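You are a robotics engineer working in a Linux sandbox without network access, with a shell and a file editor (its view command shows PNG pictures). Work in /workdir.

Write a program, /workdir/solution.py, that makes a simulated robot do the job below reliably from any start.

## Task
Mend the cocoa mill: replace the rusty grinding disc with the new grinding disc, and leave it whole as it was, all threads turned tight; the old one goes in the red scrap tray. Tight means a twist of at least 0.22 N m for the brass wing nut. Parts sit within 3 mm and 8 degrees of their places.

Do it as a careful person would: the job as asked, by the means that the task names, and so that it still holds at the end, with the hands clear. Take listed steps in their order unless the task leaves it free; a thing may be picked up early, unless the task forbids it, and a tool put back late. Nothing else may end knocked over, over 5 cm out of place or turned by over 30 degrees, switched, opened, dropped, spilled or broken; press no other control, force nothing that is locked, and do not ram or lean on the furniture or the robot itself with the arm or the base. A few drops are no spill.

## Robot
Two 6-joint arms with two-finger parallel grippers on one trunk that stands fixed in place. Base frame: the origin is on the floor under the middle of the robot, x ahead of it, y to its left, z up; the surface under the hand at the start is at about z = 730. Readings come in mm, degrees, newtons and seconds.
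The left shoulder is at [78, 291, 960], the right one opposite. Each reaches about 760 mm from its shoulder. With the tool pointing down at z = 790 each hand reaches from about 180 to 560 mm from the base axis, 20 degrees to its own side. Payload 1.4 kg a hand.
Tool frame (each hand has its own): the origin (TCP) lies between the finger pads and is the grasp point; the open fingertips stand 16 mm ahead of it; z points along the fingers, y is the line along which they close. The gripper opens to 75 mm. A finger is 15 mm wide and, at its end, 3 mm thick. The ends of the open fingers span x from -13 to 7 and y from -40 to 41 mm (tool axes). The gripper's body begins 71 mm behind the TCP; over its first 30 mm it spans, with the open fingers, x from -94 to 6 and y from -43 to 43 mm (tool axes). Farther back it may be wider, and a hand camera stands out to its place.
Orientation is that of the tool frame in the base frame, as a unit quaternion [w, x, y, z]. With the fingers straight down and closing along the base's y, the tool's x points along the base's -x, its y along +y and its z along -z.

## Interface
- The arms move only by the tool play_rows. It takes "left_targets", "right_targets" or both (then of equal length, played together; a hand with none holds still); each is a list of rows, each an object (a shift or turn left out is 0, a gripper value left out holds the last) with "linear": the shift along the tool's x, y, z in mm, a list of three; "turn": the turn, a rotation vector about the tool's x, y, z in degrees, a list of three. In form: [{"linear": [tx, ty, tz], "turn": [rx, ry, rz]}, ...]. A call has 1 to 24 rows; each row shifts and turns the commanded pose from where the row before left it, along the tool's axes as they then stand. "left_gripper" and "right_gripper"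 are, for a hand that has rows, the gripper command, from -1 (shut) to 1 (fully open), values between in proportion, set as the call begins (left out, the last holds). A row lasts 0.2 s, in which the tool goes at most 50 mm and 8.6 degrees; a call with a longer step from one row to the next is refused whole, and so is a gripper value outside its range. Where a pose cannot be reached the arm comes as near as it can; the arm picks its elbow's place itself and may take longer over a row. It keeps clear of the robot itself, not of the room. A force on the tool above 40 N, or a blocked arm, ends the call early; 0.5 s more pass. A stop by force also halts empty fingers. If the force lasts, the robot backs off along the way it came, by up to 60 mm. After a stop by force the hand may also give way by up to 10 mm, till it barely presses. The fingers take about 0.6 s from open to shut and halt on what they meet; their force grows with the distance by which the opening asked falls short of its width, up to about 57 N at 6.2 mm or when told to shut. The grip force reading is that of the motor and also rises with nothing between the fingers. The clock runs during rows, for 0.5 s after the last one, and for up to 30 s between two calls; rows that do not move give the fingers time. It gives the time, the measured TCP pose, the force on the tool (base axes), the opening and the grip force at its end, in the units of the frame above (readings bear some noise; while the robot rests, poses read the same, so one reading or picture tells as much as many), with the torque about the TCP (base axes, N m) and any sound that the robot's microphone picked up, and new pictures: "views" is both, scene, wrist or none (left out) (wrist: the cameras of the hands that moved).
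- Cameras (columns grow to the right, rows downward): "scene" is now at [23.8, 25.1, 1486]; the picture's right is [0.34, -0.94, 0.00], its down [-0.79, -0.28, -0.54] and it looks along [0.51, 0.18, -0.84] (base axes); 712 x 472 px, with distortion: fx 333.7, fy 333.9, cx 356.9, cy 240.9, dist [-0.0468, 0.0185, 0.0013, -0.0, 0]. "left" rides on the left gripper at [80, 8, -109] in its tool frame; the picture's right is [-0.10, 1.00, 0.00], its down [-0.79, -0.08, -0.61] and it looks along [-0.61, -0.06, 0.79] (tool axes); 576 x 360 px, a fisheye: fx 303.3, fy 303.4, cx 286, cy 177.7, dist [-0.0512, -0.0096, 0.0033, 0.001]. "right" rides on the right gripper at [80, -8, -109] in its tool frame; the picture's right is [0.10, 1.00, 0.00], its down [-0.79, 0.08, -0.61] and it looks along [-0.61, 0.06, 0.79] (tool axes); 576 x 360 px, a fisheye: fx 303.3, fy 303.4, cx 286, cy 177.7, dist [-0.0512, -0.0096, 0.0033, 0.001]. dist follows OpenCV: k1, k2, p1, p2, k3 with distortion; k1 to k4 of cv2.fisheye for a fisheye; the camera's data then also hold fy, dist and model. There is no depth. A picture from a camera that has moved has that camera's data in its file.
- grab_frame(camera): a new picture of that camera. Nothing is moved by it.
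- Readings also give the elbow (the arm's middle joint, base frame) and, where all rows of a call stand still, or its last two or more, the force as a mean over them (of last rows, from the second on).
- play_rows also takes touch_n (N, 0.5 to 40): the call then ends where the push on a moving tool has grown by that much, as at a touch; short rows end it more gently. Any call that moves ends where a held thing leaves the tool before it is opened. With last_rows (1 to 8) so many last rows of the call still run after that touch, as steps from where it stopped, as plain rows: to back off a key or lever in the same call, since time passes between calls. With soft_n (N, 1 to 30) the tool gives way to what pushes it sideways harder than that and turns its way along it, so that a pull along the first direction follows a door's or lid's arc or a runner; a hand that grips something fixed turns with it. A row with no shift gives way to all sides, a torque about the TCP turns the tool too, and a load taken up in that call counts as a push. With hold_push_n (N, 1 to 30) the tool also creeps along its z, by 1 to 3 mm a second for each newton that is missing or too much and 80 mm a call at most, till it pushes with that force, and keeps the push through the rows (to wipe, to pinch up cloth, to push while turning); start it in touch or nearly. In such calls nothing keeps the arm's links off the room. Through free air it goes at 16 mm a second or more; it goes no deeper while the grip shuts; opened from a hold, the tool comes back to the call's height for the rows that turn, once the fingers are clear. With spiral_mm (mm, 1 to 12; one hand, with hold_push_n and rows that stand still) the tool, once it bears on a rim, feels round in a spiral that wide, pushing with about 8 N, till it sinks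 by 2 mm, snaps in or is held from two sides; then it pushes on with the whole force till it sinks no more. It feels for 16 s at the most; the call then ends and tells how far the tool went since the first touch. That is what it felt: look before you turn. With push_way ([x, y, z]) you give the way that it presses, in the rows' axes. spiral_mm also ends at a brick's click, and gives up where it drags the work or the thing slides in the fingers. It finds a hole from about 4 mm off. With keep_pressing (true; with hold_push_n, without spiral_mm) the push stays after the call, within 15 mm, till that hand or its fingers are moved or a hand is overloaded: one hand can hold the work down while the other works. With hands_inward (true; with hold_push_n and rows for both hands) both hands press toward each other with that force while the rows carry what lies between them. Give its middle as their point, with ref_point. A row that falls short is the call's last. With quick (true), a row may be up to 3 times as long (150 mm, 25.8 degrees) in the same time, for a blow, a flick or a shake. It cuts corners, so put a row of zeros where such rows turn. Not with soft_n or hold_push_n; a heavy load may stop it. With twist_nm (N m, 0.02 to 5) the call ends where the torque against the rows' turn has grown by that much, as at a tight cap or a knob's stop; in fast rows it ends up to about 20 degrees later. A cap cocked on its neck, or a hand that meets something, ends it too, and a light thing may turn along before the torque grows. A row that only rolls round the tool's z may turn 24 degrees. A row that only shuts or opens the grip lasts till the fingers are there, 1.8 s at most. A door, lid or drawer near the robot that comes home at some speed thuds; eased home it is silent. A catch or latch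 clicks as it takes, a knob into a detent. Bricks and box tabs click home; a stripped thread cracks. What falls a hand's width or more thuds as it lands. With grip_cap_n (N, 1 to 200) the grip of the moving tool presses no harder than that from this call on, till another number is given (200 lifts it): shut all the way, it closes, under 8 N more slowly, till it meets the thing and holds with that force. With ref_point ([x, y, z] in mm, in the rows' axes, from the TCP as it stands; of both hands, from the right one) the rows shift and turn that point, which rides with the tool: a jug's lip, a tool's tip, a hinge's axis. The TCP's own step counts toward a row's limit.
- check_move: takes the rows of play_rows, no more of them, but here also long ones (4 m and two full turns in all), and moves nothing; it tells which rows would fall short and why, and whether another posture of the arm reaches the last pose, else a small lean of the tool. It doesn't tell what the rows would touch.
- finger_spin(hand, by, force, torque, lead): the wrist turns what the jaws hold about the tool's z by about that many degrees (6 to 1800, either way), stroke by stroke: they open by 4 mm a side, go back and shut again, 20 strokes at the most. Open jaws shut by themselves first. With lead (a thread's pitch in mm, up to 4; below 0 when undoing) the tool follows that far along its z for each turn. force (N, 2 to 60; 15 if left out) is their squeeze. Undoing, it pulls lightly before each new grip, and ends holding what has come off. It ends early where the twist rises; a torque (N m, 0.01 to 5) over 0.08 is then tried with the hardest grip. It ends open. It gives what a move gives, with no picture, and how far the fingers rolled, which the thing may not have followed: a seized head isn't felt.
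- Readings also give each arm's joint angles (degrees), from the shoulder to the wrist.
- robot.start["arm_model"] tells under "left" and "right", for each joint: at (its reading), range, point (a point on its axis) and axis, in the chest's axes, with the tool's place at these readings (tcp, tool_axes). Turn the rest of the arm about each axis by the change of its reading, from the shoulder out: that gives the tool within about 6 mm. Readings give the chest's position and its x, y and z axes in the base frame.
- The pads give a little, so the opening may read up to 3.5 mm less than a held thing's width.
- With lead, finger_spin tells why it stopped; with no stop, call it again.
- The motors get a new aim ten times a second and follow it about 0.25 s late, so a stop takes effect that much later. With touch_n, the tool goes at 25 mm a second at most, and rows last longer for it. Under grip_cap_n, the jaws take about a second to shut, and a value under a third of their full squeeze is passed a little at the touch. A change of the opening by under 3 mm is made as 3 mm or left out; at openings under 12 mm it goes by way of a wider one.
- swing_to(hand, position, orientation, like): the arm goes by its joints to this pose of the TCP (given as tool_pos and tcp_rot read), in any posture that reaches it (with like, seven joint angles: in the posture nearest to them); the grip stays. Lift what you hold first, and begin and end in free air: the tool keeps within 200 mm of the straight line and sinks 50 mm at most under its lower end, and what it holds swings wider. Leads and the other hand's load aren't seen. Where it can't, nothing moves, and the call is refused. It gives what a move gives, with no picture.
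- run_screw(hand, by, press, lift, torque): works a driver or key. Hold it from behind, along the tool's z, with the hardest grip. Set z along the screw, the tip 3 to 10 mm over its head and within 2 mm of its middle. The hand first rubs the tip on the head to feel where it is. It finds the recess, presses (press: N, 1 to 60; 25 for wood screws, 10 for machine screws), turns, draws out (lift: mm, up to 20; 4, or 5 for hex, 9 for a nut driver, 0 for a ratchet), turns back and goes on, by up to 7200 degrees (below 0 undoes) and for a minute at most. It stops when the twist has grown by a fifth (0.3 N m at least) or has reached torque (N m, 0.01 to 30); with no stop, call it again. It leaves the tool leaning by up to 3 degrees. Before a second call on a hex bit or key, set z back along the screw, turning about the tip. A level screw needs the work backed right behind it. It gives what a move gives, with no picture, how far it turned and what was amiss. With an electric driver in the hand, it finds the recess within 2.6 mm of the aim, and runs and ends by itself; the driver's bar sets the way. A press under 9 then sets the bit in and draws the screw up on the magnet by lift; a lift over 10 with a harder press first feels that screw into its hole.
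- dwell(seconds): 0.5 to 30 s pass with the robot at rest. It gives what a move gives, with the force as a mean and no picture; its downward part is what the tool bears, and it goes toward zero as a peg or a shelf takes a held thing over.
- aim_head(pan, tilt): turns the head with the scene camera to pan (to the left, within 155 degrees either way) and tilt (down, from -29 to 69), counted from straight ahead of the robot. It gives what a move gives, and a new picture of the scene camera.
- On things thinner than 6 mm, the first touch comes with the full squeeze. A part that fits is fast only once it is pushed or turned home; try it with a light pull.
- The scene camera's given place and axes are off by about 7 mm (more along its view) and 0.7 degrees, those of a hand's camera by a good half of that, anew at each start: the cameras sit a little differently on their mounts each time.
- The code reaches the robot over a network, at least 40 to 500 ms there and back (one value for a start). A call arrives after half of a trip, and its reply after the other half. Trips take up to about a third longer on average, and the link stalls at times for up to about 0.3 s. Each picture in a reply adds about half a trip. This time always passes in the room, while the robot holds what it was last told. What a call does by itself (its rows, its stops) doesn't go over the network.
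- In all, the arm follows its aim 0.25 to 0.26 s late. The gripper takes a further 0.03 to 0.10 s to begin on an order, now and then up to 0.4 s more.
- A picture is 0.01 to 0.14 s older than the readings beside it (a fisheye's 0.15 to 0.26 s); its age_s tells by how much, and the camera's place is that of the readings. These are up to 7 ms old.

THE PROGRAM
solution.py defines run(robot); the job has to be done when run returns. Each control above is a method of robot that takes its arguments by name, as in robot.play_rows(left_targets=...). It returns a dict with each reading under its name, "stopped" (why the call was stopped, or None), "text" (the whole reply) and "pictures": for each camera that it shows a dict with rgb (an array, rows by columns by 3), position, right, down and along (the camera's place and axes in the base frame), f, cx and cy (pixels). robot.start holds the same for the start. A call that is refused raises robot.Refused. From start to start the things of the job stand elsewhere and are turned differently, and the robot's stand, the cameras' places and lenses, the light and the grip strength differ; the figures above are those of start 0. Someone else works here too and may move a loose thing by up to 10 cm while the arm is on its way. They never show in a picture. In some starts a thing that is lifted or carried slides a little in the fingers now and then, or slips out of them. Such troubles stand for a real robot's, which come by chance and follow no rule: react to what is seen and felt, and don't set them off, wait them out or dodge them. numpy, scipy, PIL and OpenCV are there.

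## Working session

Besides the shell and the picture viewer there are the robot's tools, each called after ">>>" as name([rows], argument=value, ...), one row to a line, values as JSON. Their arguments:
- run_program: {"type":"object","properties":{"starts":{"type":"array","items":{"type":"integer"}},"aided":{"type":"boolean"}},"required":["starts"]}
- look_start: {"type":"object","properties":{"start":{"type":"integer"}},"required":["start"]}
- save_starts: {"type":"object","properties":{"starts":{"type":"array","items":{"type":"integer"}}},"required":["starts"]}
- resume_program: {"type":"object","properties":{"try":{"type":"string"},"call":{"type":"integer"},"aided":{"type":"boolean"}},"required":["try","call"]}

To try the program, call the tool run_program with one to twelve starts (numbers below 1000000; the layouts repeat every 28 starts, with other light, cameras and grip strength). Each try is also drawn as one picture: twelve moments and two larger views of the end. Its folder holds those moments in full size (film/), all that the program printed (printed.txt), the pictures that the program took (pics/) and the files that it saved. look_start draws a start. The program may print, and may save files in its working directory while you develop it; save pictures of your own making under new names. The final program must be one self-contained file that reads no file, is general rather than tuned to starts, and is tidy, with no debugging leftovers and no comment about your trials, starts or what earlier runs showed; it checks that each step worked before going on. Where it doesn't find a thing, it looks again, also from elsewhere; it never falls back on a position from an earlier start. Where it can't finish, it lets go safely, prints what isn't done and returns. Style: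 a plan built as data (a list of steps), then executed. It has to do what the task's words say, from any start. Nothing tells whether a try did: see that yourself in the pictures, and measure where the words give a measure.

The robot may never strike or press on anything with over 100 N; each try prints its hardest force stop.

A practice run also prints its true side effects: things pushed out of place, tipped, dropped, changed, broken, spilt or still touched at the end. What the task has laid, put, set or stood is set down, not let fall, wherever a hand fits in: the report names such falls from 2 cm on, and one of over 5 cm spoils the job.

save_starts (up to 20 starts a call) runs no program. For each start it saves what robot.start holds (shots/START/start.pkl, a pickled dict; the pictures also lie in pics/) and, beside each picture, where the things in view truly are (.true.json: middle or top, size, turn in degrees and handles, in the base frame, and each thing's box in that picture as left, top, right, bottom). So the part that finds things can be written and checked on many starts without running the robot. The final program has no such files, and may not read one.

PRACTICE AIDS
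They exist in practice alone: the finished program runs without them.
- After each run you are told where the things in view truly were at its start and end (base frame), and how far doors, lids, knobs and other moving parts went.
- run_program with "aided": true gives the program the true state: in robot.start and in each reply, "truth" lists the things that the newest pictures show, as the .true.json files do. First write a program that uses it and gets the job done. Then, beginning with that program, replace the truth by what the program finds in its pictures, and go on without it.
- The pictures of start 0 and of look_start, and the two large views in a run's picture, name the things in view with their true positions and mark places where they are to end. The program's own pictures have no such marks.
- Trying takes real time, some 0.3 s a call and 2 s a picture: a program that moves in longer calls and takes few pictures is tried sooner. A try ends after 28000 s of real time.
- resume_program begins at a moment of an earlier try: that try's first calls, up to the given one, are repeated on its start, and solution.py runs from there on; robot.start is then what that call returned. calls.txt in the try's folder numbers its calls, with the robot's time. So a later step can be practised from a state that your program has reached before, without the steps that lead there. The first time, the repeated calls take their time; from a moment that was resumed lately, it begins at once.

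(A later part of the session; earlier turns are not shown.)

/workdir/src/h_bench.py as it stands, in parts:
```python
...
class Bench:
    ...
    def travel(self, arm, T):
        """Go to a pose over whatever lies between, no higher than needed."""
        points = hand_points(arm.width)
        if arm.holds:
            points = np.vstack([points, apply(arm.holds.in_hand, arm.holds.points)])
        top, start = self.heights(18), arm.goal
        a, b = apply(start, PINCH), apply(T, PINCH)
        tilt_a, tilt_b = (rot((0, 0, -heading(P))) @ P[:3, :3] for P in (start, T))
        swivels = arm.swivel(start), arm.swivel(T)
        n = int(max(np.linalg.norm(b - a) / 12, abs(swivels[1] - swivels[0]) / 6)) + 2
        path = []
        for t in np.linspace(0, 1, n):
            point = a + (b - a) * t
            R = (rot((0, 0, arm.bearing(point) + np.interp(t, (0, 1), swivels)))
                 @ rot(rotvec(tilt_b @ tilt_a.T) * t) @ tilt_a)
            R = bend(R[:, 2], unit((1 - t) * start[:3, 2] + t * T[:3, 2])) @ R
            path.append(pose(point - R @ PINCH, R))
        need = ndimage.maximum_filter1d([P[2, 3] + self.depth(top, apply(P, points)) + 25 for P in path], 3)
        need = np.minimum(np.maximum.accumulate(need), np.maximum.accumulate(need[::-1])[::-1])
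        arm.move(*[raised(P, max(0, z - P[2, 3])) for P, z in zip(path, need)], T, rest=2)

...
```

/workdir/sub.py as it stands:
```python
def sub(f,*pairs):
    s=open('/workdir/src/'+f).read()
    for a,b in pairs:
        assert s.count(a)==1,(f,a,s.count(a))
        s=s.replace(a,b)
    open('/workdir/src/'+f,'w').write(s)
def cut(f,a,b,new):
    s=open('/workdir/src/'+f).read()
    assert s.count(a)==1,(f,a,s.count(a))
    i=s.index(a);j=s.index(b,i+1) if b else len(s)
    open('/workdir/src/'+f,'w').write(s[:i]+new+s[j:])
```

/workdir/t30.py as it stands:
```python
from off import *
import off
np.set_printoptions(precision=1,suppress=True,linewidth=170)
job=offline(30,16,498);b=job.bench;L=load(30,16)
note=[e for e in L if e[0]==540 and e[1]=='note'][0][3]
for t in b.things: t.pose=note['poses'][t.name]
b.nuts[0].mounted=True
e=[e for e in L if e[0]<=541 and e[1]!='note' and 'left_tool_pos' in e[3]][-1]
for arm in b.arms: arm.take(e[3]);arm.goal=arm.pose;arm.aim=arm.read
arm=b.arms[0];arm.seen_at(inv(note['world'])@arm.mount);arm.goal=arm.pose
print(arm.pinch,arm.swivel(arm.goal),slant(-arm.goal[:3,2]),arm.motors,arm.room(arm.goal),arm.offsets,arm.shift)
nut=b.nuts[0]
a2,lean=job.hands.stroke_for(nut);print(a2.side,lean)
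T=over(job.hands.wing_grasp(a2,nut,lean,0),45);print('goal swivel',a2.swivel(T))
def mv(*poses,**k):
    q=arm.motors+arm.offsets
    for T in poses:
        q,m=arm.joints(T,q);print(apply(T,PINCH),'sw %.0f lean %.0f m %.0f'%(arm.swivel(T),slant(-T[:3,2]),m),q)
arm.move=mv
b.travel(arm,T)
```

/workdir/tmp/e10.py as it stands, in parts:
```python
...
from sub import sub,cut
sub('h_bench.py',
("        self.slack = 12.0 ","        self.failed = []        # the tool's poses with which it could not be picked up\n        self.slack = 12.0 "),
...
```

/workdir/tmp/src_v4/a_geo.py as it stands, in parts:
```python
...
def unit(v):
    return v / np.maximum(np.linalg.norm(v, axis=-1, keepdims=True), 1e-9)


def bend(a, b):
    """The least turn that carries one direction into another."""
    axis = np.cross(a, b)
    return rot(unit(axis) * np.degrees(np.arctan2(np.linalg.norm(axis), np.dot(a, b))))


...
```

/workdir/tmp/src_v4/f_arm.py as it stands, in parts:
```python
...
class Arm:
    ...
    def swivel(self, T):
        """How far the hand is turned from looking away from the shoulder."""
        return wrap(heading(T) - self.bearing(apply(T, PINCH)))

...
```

```bash
cd /workdir && python3 - <<'E'
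from sub import *
sub('h_bench.py',("""            R = bend(R[:, 2], unit((1 - t) * start[:3, 2] + t * T[:3, 2])) @ R
""","""            if on_its_side:
                R = bend(R[:, 2], unit((1 - t) * start[:3, 2] + t * T[:3, 2])) @ R
"""),("""        swivels = arm.swivel(start), arm.swivel(T)
""","""        swivels, on_its_side = (arm.swivel(start), arm.swivel(T)), max(abs(start[2, 1]), abs(T[2, 1])) > 0.3
"""))
E
python3 t30.py | sed -n '1,40p' | awk 'NR<4 || NR%4==0'; sh build.sh
```

```text
[436.2  21.8 881.5] -91.39121292523248 7.708291659174178 [ 37.3  47.6  57.1  75.7  79.1 -85.2] 12.320088504235063 [ 1.   0.2  0.  -0.3  3.2 -4.3] [-0.1 -3.2 -0.3]
left 10
goal swivel 88.99110636454407
[436.2  21.8 884.3] sw -91 lean 8 m 12 [ 38.3  47.8  56.6  76.   82.3 -89.6]
[436.4  21.9 884.3] sw -68 lean 8 m 14 [ 37.9  48.5  55.3  73.4  82.5 -66.4]
[436.7  21.9 884.2] sw -45 lean 8 m 17 [ 37.3  48.8  54.9  70.6  84.  -43.6]
[436.9  22.  884.2] sw -22 lean 9 m 19 [ 36.6  48.6  55.2  68.3  86.6 -21.1]
[437.2  22.  885. ] sw 2 lean 9 m 21 [35.9 48.2 55.8 67.1 90.   1.3]
[437.4  22.1 885.8] sw 25 lean 9 m 20 [35.3 47.7 56.5 67.4 93.6 23.7]
[437.7  22.1 886.7] sw 48 lean 9 m 18 [34.9 47.3 56.8 69.3 96.8 46.4]
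[437.9  22.2 887.6] sw 72 lean 10 m 15 [34.7 47.3 56.6 72.7 99.2 69.7]
[438.1  22.2 888.2] sw 89 lean 10 m 12 [ 34.7  47.5  56.   76.  100.   87.4]
```

>>> run_program(starts=[22,23,24,25,26,27], aided=true)

```text
start 22: the program ran to its end; ended at 1500 s after 736 calls; force stops 0; side effects: none; picture: runs/031_start22/film.png
truly, at the start (base frame, mm): new grinding disc middle [532.0, -217.0, 742.0], turned 143.0 degrees; mill bridge middle [390.0, -89.0, 819.0], turned -90.0 degrees; brass wing nut middle [390.0, -25.0, 830.0], turned -90.0 degrees; brass wing nut middle [390.0, -153.0, 830.0], turned -90.0 degrees; rusty grinding disc middle [390.0, -89.0, 788.0], turned -90.0 degrees; red scrap tray top [390.0, 86.0, 734.0], turned -90.0 degrees; red scrap tray middle [390.0, 86.0, 741.0], turned -90.0 degrees; quince paste middle [290.0, -319.0, 739.0], turned 174.0 degrees; amaranth bar middle [430.0, -329.0, 739.0], turned -173.0 degrees; pink gift box left inner wall middle [320.0, -396.0, 731.0], turned to 0.0 degrees (shut 90.0, open 0.0); pink gift box left wall top middle [320.0, -424.0, 731.0], turned to 0.0 degrees (shut 90.0, open 0.0); pink gift box left outer wall middle [320.0, -452.0, 731.0], turned to -0.0 degrees (shut 90.0, open 0.0); pink gift box left front ear middle [242.0, -457.0, 731.0], turned to -0.0 degrees (shut 90.0, open 0.0); pink gift box left back ear middle [398.0, -457.0, 731.0], turned to 0.0 degrees (shut 90.0, open 0.0); pink gift box left lid wing middle [480.0, -467.0, 731.0], turned to 0.0 degrees (shut 90.0, open 0.0)
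truly, at the end (base frame, mm): new grinding disc middle [390.0, -89.0, 788.0], turned -177.0 degrees; mill bridge middle [390.0, -88.0, 819.0], turned -90.0 degrees; brass wing nut middle [390.0, -25.0, 830.0], turned -87.0 degrees; brass wing nut middle [208.0, -5.0, 741.0], turned -13.0 degrees; rusty grinding disc middle [390.0, 87.0, 746.0], turned -74.0 degrees; red scrap tray top [390.0, 86.0, 734.0], turned -90.0 degrees; pink gift box left front ear middle [242.0, -457.0, 731.0], turned to -0.0 degrees (shut 90.0, open 0.0); pink gift box left inner wall middle [320.0, -396.0, 731.0], turned to 0.0 degrees (shut 90.0, open 0.0); pink gift box left wall top middle [320.0, -424.0, 731.0], turned to 0.0 degrees (shut 90.0, open 0.0); quince paste middle [290.0, -319.0, 739.0], turned 174.0 degrees; pink gift box left outer wall middle [320.0, -452.0, 731.0], turned to -0.0 degrees (shut 90.0, open 0.0); pink gift box left back ear middle [398.0, -457.0, 731.0], turned to 0.0 degrees (shut 90.0, open 0.0); pink gift box front wall middle [241.0, -564.0, 731.0], turned to 0.0 degrees (shut 90.0, open 0.0); pink gift box middle [320.0, -564.0, 731.0], turned -90.0 degrees; amaranth bar middle [430.0, -329.0, 739.0], turned -173.0 degrees; pink gift box back wall middle [399.0, -564.0, 731.0], turned to -0.0 degrees (shut 90.0, open 0.0)
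truly, parts that move: pink gift box left inner wall turns from 90 (shut) to 0 (open) degrees: 0 at the start, 0 to 0 on the way, 0 at the end; pink gift box left wall top turns from 90 (shut) to 0 (open) degrees: 0 at the start, 0 to 0 on the way, 0 at the end; pink gift box left outer wall turns from 90 (shut) to 0 (open) degrees: -0 at the start, -0 to -0 on the way, -0 at the end; pink gift box left front ear turns from 90 (shut) to 0 (open) degrees: -0 at the start, -0 to -0 on the way, -0 at the end; pink gift box left back ear turns from 90 (shut) to 0 (open) degrees: 0 at the start, 0 to 0 on the way, 0 at the end; pink gift box left lid wing turns from 90 (shut) to 0 (open) degrees: 0 at the start, 0 to 0 on the way, 0 at the end; pink gift box front wall turns from 90 (shut) to 0 (open) degrees: 0 at the start, 0 to 0 on the way, 0 at the end; pink gift box back wall turns from 90 (shut) to 0 (open) degrees: -0 at the start, -0 to -0 on the way, -0 at the end
Could not screw on the second wing nut: the second wing nut has been moved
Could not screw on the second wing nut: there is no way to take the second wing nut
Could not screw on the second wing nut: there is no way to take the second wing nut
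Could not screw on the second wing nut: there is no way to take the second wing nut
Could not screw on the second wing nut: there is no way to take the second wing nut
Could not screw on the second wing nut: there is no way to take the second wing nut
Could not screw on the second wing nut: there is no way to take the second wing nut
Could not screw on the second wing nut: there is no way to take the second wing nut
Could not screw on the second wing nut: there is no way to take the second wing nut
Could not screw on the second wing nut: there is no way to take the second wing nut
Not done: screw on the second wing nut; check that the first wing nut is still tight; draw back and look the work over

start 23: the program ran to its end; ended at 1813 s after 916 calls; force stops 0; side effects: none; picture: runs/031_start23/film.png
truly, at the start (base frame, mm): new grinding disc middle [537.0, -296.0, 742.0], turned -40.0 degrees; mill bridge middle [390.0, -89.0, 819.0], turned -90.0 degrees; brass wing nut middle [390.0, -25.0, 830.0], turned -90.0 degrees; brass wing nut middle [390.0, -153.0, 830.0], turned -90.0 degrees; rusty grinding disc middle [390.0, -89.0, 788.0], turned -90.0 degrees; red scrap tray top [390.0, 86.0, 734.0], turned -90.0 degrees; quince paste middle [290.0, -319.0, 739.0], turned 174.0 degrees; red scrap tray middle [390.0, 86.0, 741.0], turned -90.0 degrees; amaranth bar middle [430.0, -329.0, 739.0], turned -173.0 degrees; pink gift box left inner wall middle [320.0, -396.0, 731.0], turned to 0.0 degrees (shut 90.0, open 0.0); pink gift box left wall top middle [320.0, -424.0, 731.0], turned to 0.0 degrees (shut 90.0, open 0.0); pink gift box left outer wall middle [320.0, -452.0, 731.0], turned to -0.0 degrees (shut 90.0, open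 0.0); pink gift box left front ear middle [242.0, -457.0, 731.0], turned to -0.0 degrees (shut 90.0, open 0.0); pink gift box left back ear middle [398.0, -457.0, 731.0], turned to 0.0 degrees (shut 90.0, open 0.0); pink gift box left lid wing middle [480.0, -467.0, 731.0], turned to 0.0 degrees (shut 90.0, open 0.0); pink gift box middle [320.0, -564.0, 731.0], turned -90.0 degrees
truly, at the end (base frame, mm): new grinding disc middle [390.0, -89.0, 788.0], turned 5.0 degrees; mill bridge middle [390.0, -89.0, 819.0], turned -91.0 degrees; brass wing nut middle [390.0, -25.0, 830.0], turned -98.0 degrees; brass wing nut middle [390.0, -153.0, 830.0], turned 67.0 degrees; rusty grinding disc middle [390.0, 87.0, 746.0], turned -73.0 degrees; red scrap tray top [390.0, 86.0, 734.0], turned -90.0 degrees; quince paste middle [290.0, -319.0, 739.0], turned 174.0 degrees; pink gift box left front ear middle [242.0, -457.0, 731.0], turned to -0.0 degrees (shut 90.0, open 0.0); pink gift box left inner wall middle [320.0, -396.0, 731.0], turned to 0.0 degrees (shut 90.0, open 0.0); pink gift box left wall top middle [320.0, -424.0, 731.0], turned to 0.0 degrees (shut 90.0, open 0.0); pink gift box left outer wall middle [320.0, -452.0, 731.0], turned to -0.0 degrees (shut 90.0, open 0.0); pink gift box left back ear middle [398.0, -457.0, 731.0], turned to 0.0 degrees (shut 90.0, open 0.0); pink gift box front wall middle [241.0, -564.0, 731.0], turned to 0.0 degrees (shut 90.0, open 0.0); amaranth bar middle [430.0, -329.0, 739.0], turned -173.0 degrees; pink gift box middle [320.0, -564.0, 731.0], turned -90.0 degrees; pink gift box back wall middle [399.0, -564.0, 731.0], turned to -0.0 degrees (shut 90.0, open 0.0)
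truly, parts that move: pink gift box left inner wall turns from 90 (shut) to 0 (open) degrees: 0 at the start, 0 to 0 on the way, 0 at the end; pink gift box left wall top turns from 90 (shut) to 0 (open) degrees: 0 at the start, 0 to 0 on the way, 0 at the end; pink gift box left outer wall turns from 90 (shut) to 0 (open) degrees: -0 at the start, -0 to -0 on the way, -0 at the end; pink gift box left front ear turns from 90 (shut) to 0 (open) degrees: -0 at the start, -0 to -0 on the way, -0 at the end; pink gift box left back ear turns from 90 (shut) to 0 (open) degrees: 0 at the start, 0 to 0 on the way, 0 at the end; pink gift box left lid wing turns from 90 (shut) to 0 (open) degrees: 0 at the start, 0 to 0 on the way, 0 at the end; pink gift box front wall turns from 90 (shut) to 0 (open) degrees: 0 at the start, 0 to 0 on the way, 0 at the end; pink gift box back wall turns from 90 (shut) to 0 (open) degrees: -0 at the start, -0 to -0 on the way, -0 at the end
Could not put the bridge back: the bridge is not to be seen where it was
The mill is mended.

start 24: the program ran to its end; ended at 1200 s after 600 calls; force stops 0; side effects: none; picture: runs/031_start24/film.png
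truly, at the start (base frame, mm): new grinding disc middle [579.0, -94.0, 742.0], turned 97.0 degrees; mill bridge middle [440.0, 61.0, 819.0], turned -90.0 degrees; brass wing nut middle [440.0, 125.0, 830.0], turned -90.0 degrees; brass wing nut middle [440.0, -3.0, 830.0], turned -90.0 degrees; rusty grinding disc middle [440.0, 61.0, 788.0], turned -90.0 degrees; red scrap tray top [440.0, 236.0, 734.0], turned -90.0 degrees; pink gift box front wall middle [291.0, -414.0, 731.0], turned to 0.0 degrees (shut 90.0, open 0.0); red scrap tray middle [440.0, 236.0, 741.0], turned -90.0 degrees; pink gift box middle [370.0, -414.0, 731.0], turned -90.0 degrees; pink gift box right front ear middle [292.0, -521.0, 731.0], turned to -0.0 degrees (shut 90.0, open 0.0); pink gift box left front ear middle [292.0, -307.0, 731.0], turned to -0.0 degrees (shut 90.0, open 0.0); pink gift box right outer wall middle [370.0, -526.0, 731.0], turned to -0.0 degrees (shut 90.0, open 0.0); pink gift box left outer wall middle [370.0, -302.0, 731.0], turned to -0.0 degrees (shut 90.0, open 0.0); pink gift box right wall top middle [370.0, -554.0, 731.0], turned to 0.0 degrees (shut 90.0, open 0.0); pink gift box back wall middle [450.0, -414.0, 731.0], turned to -0.0 degrees (shut 90.0, open 0.0); pink gift box left wall top middle [370.0, -274.0, 731.0], turned to 0.0 degrees (shut 90.0, open 0.0)
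truly, at the end (base frame, mm): new grinding disc middle [439.0, 75.0, 799.0], turned 151.0 degrees; mill bridge middle [324.0, 189.0, 753.0], turned -91.0 degrees; brass wing nut middle [324.0, 55.0, 741.0], turned -110.0 degrees; brass wing nut middle [338.0, -51.0, 741.0], turned 113.0 degrees; rusty grinding disc middle [440.0, 234.0, 746.0], turned -68.0 degrees; red scrap tray top [440.0, 236.0, 734.0], turned -90.0 degrees; red scrap tray middle [440.0, 236.0, 741.0], turned -90.0 degrees; amaranth bar middle [480.0, -179.0, 739.0], turned -173.0 degrees; quince paste middle [340.0, -169.0, 739.0], turned 174.0 degrees; cocoa mill leaflet middle [772.0, 57.0, 863.0], turned -99.0 degrees; pink gift box left inner wall middle [370.0, -246.0, 731.0], turned to 0.0 degrees (shut 90.0, open 0.0); pink gift box left wall top middle [370.0, -274.0, 731.0], turned to 0.0 degrees (shut 90.0, open 0.0); pink gift box left back ear middle [448.0, -307.0, 731.0], turned to 0.0 degrees (shut 90.0, open 0.0); pink gift box left outer wall middle [370.0, -302.0, 731.0], turned to -0.0 degrees (shut 90.0, open 0.0); pink gift box left lid wing middle [530.0, -317.0, 731.0], turned to 0.0 degrees (shut 90.0, open 0.0)
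truly, parts that move: pink gift box front wall turns from 90 (shut) to 0 (open) degrees: 0 at the start, 0 to 0 on the way, 0 at the end; pink gift box right front ear turns from 90 (shut) to 0 (open) degrees: -0 at the start, -0 to -0 on the way, -0 at the end; pink gift box left front ear turns from 90 (shut) to 0 (open) degrees: -0 at the start, -0 to -0 on the way, -0 at the end; pink gift box right outer wall turns from 90 (shut) to 0 (open) degrees: -0 at the start, -0 to -0 on the way, -0 at the end; pink gift box left outer wall turns from 90 (shut) to 0 (open) degrees: -0 at the start, -0 to -0 on the way, -0 at the end; pink gift box right wall top turns from 90 (shut) to 0 (open) degrees: 0 at the start, 0 to 0 on the way, 0 at the end; pink gift box back wall turns from 90 (shut) to 0 (open) degrees: -0 at the start, -0 to -0 on the way, -0 at the end; pink gift box left wall top turns from 90 (shut) to 0 (open) degrees: 0 at the start, 0 to 0 on the way, 0 at the end
Could not put the new disc on the spindle: the new disc does not go onto the spindle
Could not put the new disc on the spindle: the mill is not to be seen where it was
Could not get ready again: a pose is out of reach
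Could not get ready again: a pose is out of reach
Could not get ready again: a pose is out of reach
Could not get ready again: a pose is out of reach
Could not get ready again: a pose is out of reach
Could not get ready again: a pose is out of reach
Could not get ready again: a pose is out of reach
Could not get ready again: a pose is out of reach
Not done: put the new disc on the spindle; put the bridge back; screw on the first wing nut; screw on the second wing nut; check that the first wing n

start 25: the program ran to its end; ended at 1729 s after 893 calls; force stops 0; side effects: none; picture: runs/031_start25/film.png
truly, at the start (base frame, mm): new grinding disc middle [502.0, -214.0, 742.0], turned -161.0 degrees; mill bridge middle [390.0, -89.0, 819.0], turned -90.0 degrees; brass wing nut middle [390.0, -25.0, 830.0], turned -90.0 degrees; brass wing nut middle [390.0, -153.0, 830.0], turned -90.0 degrees; rusty grinding disc middle [390.0, -89.0, 788.0], turned -90.0 degrees; red scrap tray top [390.0, 86.0, 734.0], turned -90.0 degrees; quince paste middle [290.0, -319.0, 739.0], turned 174.0 degrees; red scrap tray middle [390.0, 86.0, 741.0], turned -90.0 degrees; amaranth bar middle [430.0, -329.0, 739.0], turned -173.0 degrees; pink gift box left inner wall middle [320.0, -396.0, 731.0], turned to 0.0 degrees (shut 90.0, open 0.0); pink gift box left wall top middle [320.0, -424.0, 731.0], turned to 0.0 degrees (shut 90.0, open 0.0); pink gift box left outer wall middle [320.0, -452.0, 731.0], turned to -0.0 degrees (shut 90.0, open 0.0); pink gift box left front ear middle [242.0, -457.0, 731.0], turned to -0.0 degrees (shut 90.0, open 0.0); pink gift box left back ear middle [398.0, -457.0, 731.0], turned to 0.0 degrees (shut 90.0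, open 0.0); pink gift box left lid wing middle [480.0, -467.0, 731.0], turned to 0.0 degrees (shut 90.0, open 0.0); pink gift box middle [320.0, -564.0, 731.0], turned -90.0 degrees
truly, at the end (base frame, mm): new grinding disc middle [390.0, -89.0, 788.0], turned -88.0 degrees; mill bridge middle [390.0, -88.0, 819.0], turned -91.0 degrees; brass wing nut middle [390.0, -25.0, 830.0], turned -102.0 degrees; brass wing nut middle [390.0, -153.0, 830.0], turned 67.0 degrees; rusty grinding disc middle [391.0, 87.0, 746.0], turned -74.0 degrees; red scrap tray top [390.0, 86.0, 734.0], turned -90.0 degrees; quince paste middle [290.0, -319.0, 739.0], turned 174.0 degrees; pink gift box left front ear middle [242.0, -457.0, 731.0], turned to -0.0 degrees (shut 90.0, open 0.0); pink gift box left inner wall middle [320.0, -396.0, 731.0], turned to 0.0 degrees (shut 90.0, open 0.0); pink gift box left wall top middle [320.0, -424.0, 731.0], turned to 0.0 degrees (shut 90.0, open 0.0); pink gift box left outer wall middle [320.0, -452.0, 731.0], turned to -0.0 degrees (shut 90.0, open 0.0); pink gift box left back ear middle [398.0, -457.0, 731.0], turned to 0.0 degrees (shut 90.0, open 0.0); pink gift box front wall middle [241.0, -564.0, 731.0], turned to 0.0 degrees (shut 90.0, open 0.0); amaranth bar middle [430.0, -329.0, 739.0], turned -173.0 degrees; pink gift box middle [320.0, -564.0, 731.0], turned -90.0 degrees; pink gift box back wall middle [399.0, -564.0, 731.0], turned to -0.0 degrees (shut 90.0, open 0.0)
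truly, parts that move: pink gift box left inner wall turns from 90 (shut) to 0 (open) degrees: 0 at the start, 0 to 0 on the way, 0 at the end; pink gift box left wall top turns from 90 (shut) to 0 (open) degrees: 0 at the start, 0 to 0 on the way, 0 at the end; pink gift box left outer wall turns from 90 (shut) to 0 (open) degrees: -0 at the start, -0 to -0 on the way, -0 at the end; pink gift box left front ear turns from 90 (shut) to 0 (open) degrees: -0 at the start, -0 to -0 on the way, -0 at the end; pink gift box left back ear turns from 90 (shut) to 0 (open) degrees: 0 at the start, 0 to 0 on the way, 0 at the end; pink gift box left lid wing turns from 90 (shut) to 0 (open) degrees: 0 at the start, 0 to 0 on the way, 0 at the end; pink gift box front wall turns from 90 (shut) to 0 (open) degrees: 0 at the start, 0 to 0 on the way, 0 at the end; pink gift box back wall turns from 90 (shut) to 0 (open) degrees: -0 at the start, -0 to -0 on the way, -0 at the end
The mill is mended.

start 26: the program ran to its end; ended at 1722 s after 859 calls; force stops 0; side effects: none; picture: runs/031_start26/film.png
truly, at the start (base frame, mm): new grinding disc middle [509.0, -222.0, 742.0], turned 2.0 degrees; mill bridge middle [390.0, -89.0, 819.0], turned -90.0 degrees; brass wing nut middle [390.0, -25.0, 830.0], turned -90.0 degrees; brass wing nut middle [390.0, -153.0, 830.0], turned -90.0 degrees; rusty grinding disc middle [390.0, -89.0, 788.0], turned -90.0 degrees; red scrap tray top [398.0, 73.0, 734.0], turned 85.0 degrees; red scrap tray middle [398.0, 73.0, 741.0], turned 85.0 degrees; quince paste middle [290.0, -319.0, 739.0], turned 174.0 degrees; amaranth bar middle [430.0, -329.0, 739.0], turned -173.0 degrees; pink gift box left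 inner wall middle [320.0, -396.0, 731.0], turned to 0.0 degrees (shut 90.0, open 0.0); pink gift box left wall top middle [320.0, -424.0, 731.0], turned to 0.0 degrees (shut 90.0, open 0.0); pink gift box left outer wall middle [320.0, -452.0, 731.0], turned to -0.0 degrees (shut 90.0, open 0.0); pink gift box left front ear middle [242.0, -457.0, 731.0], turned to -0.0 degrees (shut 90.0, open 0.0); pink gift box left back ear middle [398.0, -457.0, 731.0], turned to 0.0 degrees (shut 90.0, open 0.0)
truly, at the end (base frame, mm): new grinding disc middle [390.0, -89.0, 788.0], turned 3.0 degrees; mill bridge middle [390.0, -90.0, 819.0], turned 90.0 degrees; brass wing nut middle [390.0, -25.0, 830.0], turned -117.0 degrees; brass wing nut middle [390.0, -153.0, 830.0], turned 50.0 degrees; rusty grinding disc middle [399.0, 75.0, 746.0], turned -74.0 degrees; red scrap tray top [398.0, 73.0, 734.0], turned 85.0 degrees; pink gift box left inner wall middle [320.0, -396.0, 731.0], turned to 0.0 degrees (shut 90.0, open 0.0); pink gift box left front ear middle [242.0, -457.0, 731.0], turned to -0.0 degrees (shut 90.0, open 0.0); pink gift box left wall top middle [320.0, -424.0, 731.0], turned to 0.0 degrees (shut 90.0, open 0.0); quince paste middle [290.0, -319.0, 739.0], turned 174.0 degrees; pink gift box left outer wall middle [320.0, -452.0, 731.0], turned to -0.0 degrees (shut 90.0, open 0.0); pink gift box left back ear middle [398.0, -457.0, 731.0], turned to 0.0 degrees (shut 90.0, open 0.0); pink gift box front wall middle [241.0, -564.0, 731.0], turned to 0.0 degrees (shut 90.0, open 0.0); pink gift box middle [320.0, -564.0, 731.0], turned -90.0 degrees; amaranth bar middle [430.0, -329.0, 739.0], turned -173.0 degrees; pink gift box back wall middle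 [399.0, -564.0, 731.0], turned to -0.0 degrees (shut 90.0, open 0.0)
truly, parts that move: pink gift box left inner wall turns from 90 (shut) to 0 (open) degrees: 0 at the start, 0 to 0 on the way, 0 at the end; pink gift box left wall top turns from 90 (shut) to 0 (open) degrees: 0 at the start, 0 to 0 on the way, 0 at the end; pink gift box left outer wall turns from 90 (shut) to 0 (open) degrees: -0 at the start, -0 to -0 on the way, -0 at the end; pink gift box left front ear turns from 90 (shut) to 0 (open) degrees: -0 at the start, -0 to -0 on the way, -0 at the end; pink gift box left back ear turns from 90 (shut) to 0 (open) degrees: 0 at the start, 0 to 0 on the way, 0 at the end; pink gift box front wall turns from 90 (shut) to 0 (open) degrees: 0 at the start, 0 to 0 on the way, 0 at the end; pink gift box back wall turns from 90 (shut) to 0 (open) degrees: -0 at the start, -0 to -0 on the way, -0 at the end; pink gift box left lid wing turns from 90 (shut) to 0 (open) degrees: 0 at the start, 0 to 0 on the way, 0 at the end
The mill is mended.

start 27: the program ran to its end; ended at 100 s after 60 calls; force stops 0; side effects: none; picture: runs/031_start27/film.png
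truly, at the start (base frame, mm): new grinding disc middle [399.0, -168.0, 742.0], turned -53.0 degrees; mill bridge middle [490.0, -39.0, 819.0], turned -90.0 degrees; brass wing nut middle [490.0, 25.0, 830.0], turned -90.0 degrees; brass wing nut middle [490.0, -103.0, 830.0], turned -90.0 degrees; rusty grinding disc middle [490.0, -39.0, 788.0], turned -90.0 degrees; red scrap tray top [490.0, 136.0, 734.0], turned -90.0 degrees; quince paste middle [390.0, -269.0, 739.0], turned 174.0 degrees; red scrap tray middle [490.0, 136.0, 741.0], turned -90.0 degrees; pink gift box left inner wall middle [420.0, -346.0, 731.0], turned to 0.0 degrees (shut 90.0, open 0.0); amaranth bar middle [530.0, -279.0, 739.0], turned -173.0 degrees; pink gift box left wall top middle [420.0, -374.0, 731.0], turned to 0.0 degrees (shut 90.0, open 0.0); pink gift box left front ear middle [342.0, -407.0, 731.0], turned to -0.0 degrees (shut 90.0, open 0.0); pink gift box left outer wall middle [420.0, -402.0, 731.0], turned to -0.0 degrees (shut 90.0, open 0.0); pink gift box left back ear middle [498.0, -407.0, 731.0], turned to 0.0 degrees (shut 90.0, open 0.0)
truly, at the end (base frame, mm): new grinding disc middle [399.0, -168.0, 742.0], turned -53.0 degrees; mill bridge middle [490.0, -39.0, 819.0], turned -90.0 degrees; brass wing nut middle [490.0, 25.0, 830.0], turned -90.0 degrees; brass wing nut middle [490.0, -103.0, 830.0], turned -90.0 degrees; rusty grinding disc middle [490.0, -39.0, 788.0], turned -90.0 degrees; red scrap tray top [490.0, 136.0, 734.0], turned -90.0 degrees; pink gift box left front ear middle [342.0, -407.0, 731.0], turned to -0.0 degrees (shut 90.0, open 0.0); pink gift box front wall middle [341.0, -514.0, 731.0], turned to 0.0 degrees (shut 90.0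, open 0.0); pink gift box left outer wall middle [420.0, -402.0, 731.0], turned to -0.0 degrees (shut 90.0, open 0.0); pink gift box left wall top middle [420.0, -374.0, 731.0], turned to 0.0 degrees (shut 90.0, open 0.0); pink gift box left inner wall middle [420.0, -346.0, 731.0], turned to 0.0 degrees (shut 90.0, open 0.0); quince paste middle [390.0, -269.0, 739.0], turned 174.0 degrees; pink gift box middle [420.0, -514.0, 731.0], turned -90.0 degrees; pink gift box left back ear middle [498.0, -407.0, 731.0], turned to 0.0 degrees (shut 90.0, open 0.0); pink gift box right front ear middle [342.0, -621.0, 731.0], turned to -0.0 degrees (shut 90.0, open 0.0); pink gift box back wall middle [499.0, -514.0, 731.0], turned to -0.0 degrees (shut 90.0, open 0.0)
truly, parts that move: pink gift box left inner wall turns from 90 (shut) to 0 (open) degrees: 0 at the start, 0 to 0 on the way, 0 at the end; pink gift box left wall top turns from 90 (shut) to 0 (open) degrees: 0 at the start, 0 to 0 on the way, 0 at the end; pink gift box left front ear turns from 90 (shut) to 0 (open) degrees: -0 at the start, -0 to -0 on the way, -0 at the end; pink gift box left outer wall turns from 90 (shut) to 0 (open) degrees: -0 at the start, -0 to -0 on the way, -0 at the end; pink gift box left back ear turns from 90 (shut) to 0 (open) degrees: 0 at the start, 0 to 0 on the way, 0 at the end; pink gift box front wall turns from 90 (shut) to 0 (open) degrees: 0 at the start, 0 to 0 on the way, 0 at the end; pink gift box right front ear turns from 90 (shut) to 0 (open) degrees: -0 at the start, -0 to -0 on the way, -0 at the end; pink gift box back wall turns from 90 (shut) to 0 (open) degrees: -0 at the start, -0 to -0 on the way, -0 at the end
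Could not take off the first wing nut: a pose is out of reach
Could not take off the first wing nut: a pose is out of reach
Could not take off the first wing nut: a pose is out of reach
Could not take off the first wing nut: a pose is out of reach
Could not take off the first wing nut: a pose is out of reach
Could not take off the first wing nut: a pose is out of reach
Could not take off the first wing nut: a pose is out of reach
Could not take off the first wing nut: a pose is out of reach
Could not take off the first wing nut: a pose is out of reach
Could not take off the first wing nut: a pose is out of reach
Not done: take off the first wing nut; take off the second wing nut; take off the bridge; put the rusty disc in the scrap tray; put the new disc on th
```

```bash
cd /workdir && echo --- 22; sed -n '/step 8/,$p' runs/031_start22/dev.txt | cut -c1-190 | head -30; grep -n "lowered\| take " runs/031_start22/dev.txt | cut -c1-150; echo --- 24; sed -n '/step 5/,$p' runs/031_start24/dev.txt | cut -c1-190 | head -60; echo --- 27; cut -c1-190 runs/031_start27/dev.txt | head -20
```

```text
--- 22
== step 8 screw on the second wing nut call 686
 take 693 second wing nut right swivel 21 lean 10 [269.1 -49.6 730. ] 
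  spot second wing nut 0.81 0.82 [202.9   5.3 730.4]
Could not screw on the second wing nut: the second wing nut has been moved
   at call 697
  review scrap tray 0.88
  review rusty disc 0.72
  review second wing nut 0.72
Could not screw on the second wing nut: there is no way to take the second wing nut
   at call 704
  review scrap tray 0.88
  review rusty disc 0.73
  review second wing nut 0.72
Could not screw on the second wing nut: there is no way to take the second wing nut
   at call 708
  review scrap tray 0.88
  review rusty disc 0.72
  review second wing nut 0.72
Could not screw on the second wing nut: there is no way to take the second wing nut
   at call 712
  review scrap tray 0.88
  review rusty disc 0.73
  review second wing nut 0.72
Could not screw on the second wing nut: there is no way to take the second wing nut
   at call 716
  review scrap tray 0.88
  review rusty disc 0.72
  review second wing nut 0.71
Could not screw on the second wing nut: there is no way to take the second wing nut
   at call 720
5:== step 1 take off the first wing nut call 12
10: lowered first wing nut [-1.7  1.5  0.3] [-1.6  1.5  6.3] tilt 0 lean 9
11:== step 2 take off the second wing nut call 142
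17: lowered second wing nut [-1.3  0.8  0.1] [-1.3  0.8  6.1] tilt 0 lean 9
18:== step 3 take off the bridge call 285
19: take 292 bridge right swivel -34 lean 10 [387.2 -79.9 796. ] 
20: lowered bridge [-0.1 -0.9 -0.3] [ 0.1 -0.9  5.7] tilt 0 lean 10
22: take 322 rusty disc right swivel 0 lean 10 [387.2 -79.9 776. ] 
23: lowered rusty disc [-0.1  2.3  1.1] [-0.3  2.2 11.1] tilt 0 lean 11
25: take 362 new disc right swivel 0 lean 10 [ 529.8 -208.2  730. ] 
34: take 442 bridge right swivel 21 lean 10 [ 284.9 -171.4  730. ] 
38: take 489 first wing nut right swivel -1 lean 10 [ 373.4 -244.   730. ] 
47: take 693 second wing nut right swivel 21 lean 10 [269.1 -49.6 730. ] 
54:Could not screw on the second wing nut: there is no way to take the second wing nut
59:Could not screw on the second wing nut: there is no way to take the second wing nut
64:Could not screw on the second wing nut: there is no way to take the second wing nut
69:Could not screw on the second wing nut: there is no way to take the second wing nut
74:Could not screw on the second wing nut: there is no way to take the second wing nut
79:Could not screw on the second wing nut: there is no way to take the second wing nut
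84:Could not screw on the second wing nut: there is no way to take the second wing nut
89:Could not screw on the second wing nut: there is no way to take the second wing nut
94:Could not screw on the second wing nut: there is no way to take the second wing nut
--- 24
== step 5 put the new disc on the spindle call 377
 take 384 new disc right swivel 0 lean 24 [585.8 -95.7 730. ] 
  419 offered [-0.8  1.2 59. ] tilt [ 0.1 -0.5] yaw 70.7 F [-0.2 -2.6  1.7] Tz -0.05
  436 turned [ 0.2  0.  58.3] tilt [0.7 0.3] yaw 6.7 F [-6.3 -7.5  3.5] Tz 0.05
  449 offered [ 0.1  0.2 58.8] tilt [-0.  -0.2] yaw 12.8 F [-0.2  0.1  4. ] Tz -0.05
  451 turned [ 0.2  0.  58.6] tilt [ 0.2 -0.1] yaw 8.4 F [-6.4 -6.7  4.3] Tz 0.06
  464 offered [ 0.2  0.2 58.9] tilt [-0. -0.] yaw 14.5 F [1.6 2.5 4.2] Tz -0.02
  466 turned [ 0.2  0.  58.6] tilt [0.5 0.3] yaw 10.4 F [-2.7 -2.8  5.5] Tz 0.04
  479 offered [ 0.1  0.2 59. ] tilt [ 0.  -0.4] yaw 16.5 F [1.2 1.  4.4] Tz -0.01
  481 turned [ 0.1  0.1 58.7] tilt [0.4 0.1] yaw 12.7 F [-3.3 -2.7  4.6] Tz 0.13
  492 offered [ 0.2  0.2 59. ] tilt [-0.1 -0.4] yaw 18.8 F [0.1 1.4 3.7] Tz -0.01
  494 turned [ 0.1  0.1 58.8] tilt [0.3 0.2] yaw 14.5 F [-3.8 -2.7  5.9] Tz 0.07
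  509 offered [ 0.4  0.1 59.3] tilt [ 0.3 -0.2] yaw 20.4 F [-0.2 -0.4  3.1] Tz -0.04
  511 turned [ 0.2  0.1 58.9] tilt [0.6 0.2] yaw 16.1 F [-1.6 -3.2  4.6] Tz 0.08
  526 offered [ 2.1 -1.1 60.4] tilt [ 0.2 -0.3] yaw 22.1 F [-0.4  0.1  4.3] Tz -0.02
  527 turned [ 2.1 -1.1 60.4] tilt [ 0.2 -0.3] yaw 21.9 F [-0.4  0.1  4.3] Tz -0.02
Could not put the new disc on the spindle: the new disc does not go onto the spindle
   at call 529
 lowered new disc [-2.9 -1.8  0.4] [-2.6 -1.8  6.3] tilt 14 lean 10
  hunt 546 new disc [ 417.5 -112.6  730. ] | 1.21 0.71 6595 0.81 [ 421.  -115.2  735.2] tilt 1 True
  review scrap tray 0.88
  review rusty disc 0.68
  review new disc 0.66
  review bridge 0.71
  review first wing nut 0.76
  review second wing nut 0.73
 take 555 new disc right swivel 0 lean 10 [ 421.  -115.2  730. ] 
Could not put the new disc on the spindle: the mill is not to be seen where it was
   at call 571
Could not get ready again: a pose is out of reach
   at call 572
Could not get ready again: a pose is out of reach
   at call 573
Could not get ready again: a pose is out of reach
   at call 574
Could not get ready again: a pose is out of reach
   at call 575
Could not get ready again: a pose is out of reach
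   at call 576
Could not get ready again: a pose is out of reach
   at call 577
Could not get ready again: a pose is out of reach
   at call 578
Could not get ready again: a pose is out of reach
   at call 579
Not done: put the new disc on the spindle; put the bridge back; screw on the first wing nut; screw on the second wing nut; check that the first wing nut is still tight; draw back and look th
--- 27
== step 0 find the mill, the scrap tray and the new disc call 0
  spot mill 0.75 0.63 [496.6 -39.8 729.9]
  spot scrap tray 0.63 0.88 [502.  137.  720.8]
  spot new disc 0.93 0.68 [ 405.1 -168.7  732.1]
== step 1 take off the first wing nut call 12
Could not take off the first wing nut: a pose is out of reach
   at call 15
  review scrap tray 0.88
  review new disc 0.68
Could not take off the first wing nut: a pose is out of reach
   at call 20
  review scrap tray 0.88
  review new disc 0.68
Could not take off the first wing nut: a pose is out of reach
   at call 25
  review scrap tray 0.88
  review new disc 0.68
Could not take off the first wing nut: a pose is out of reach
   at call 30
  review scrap tray 0.88
```

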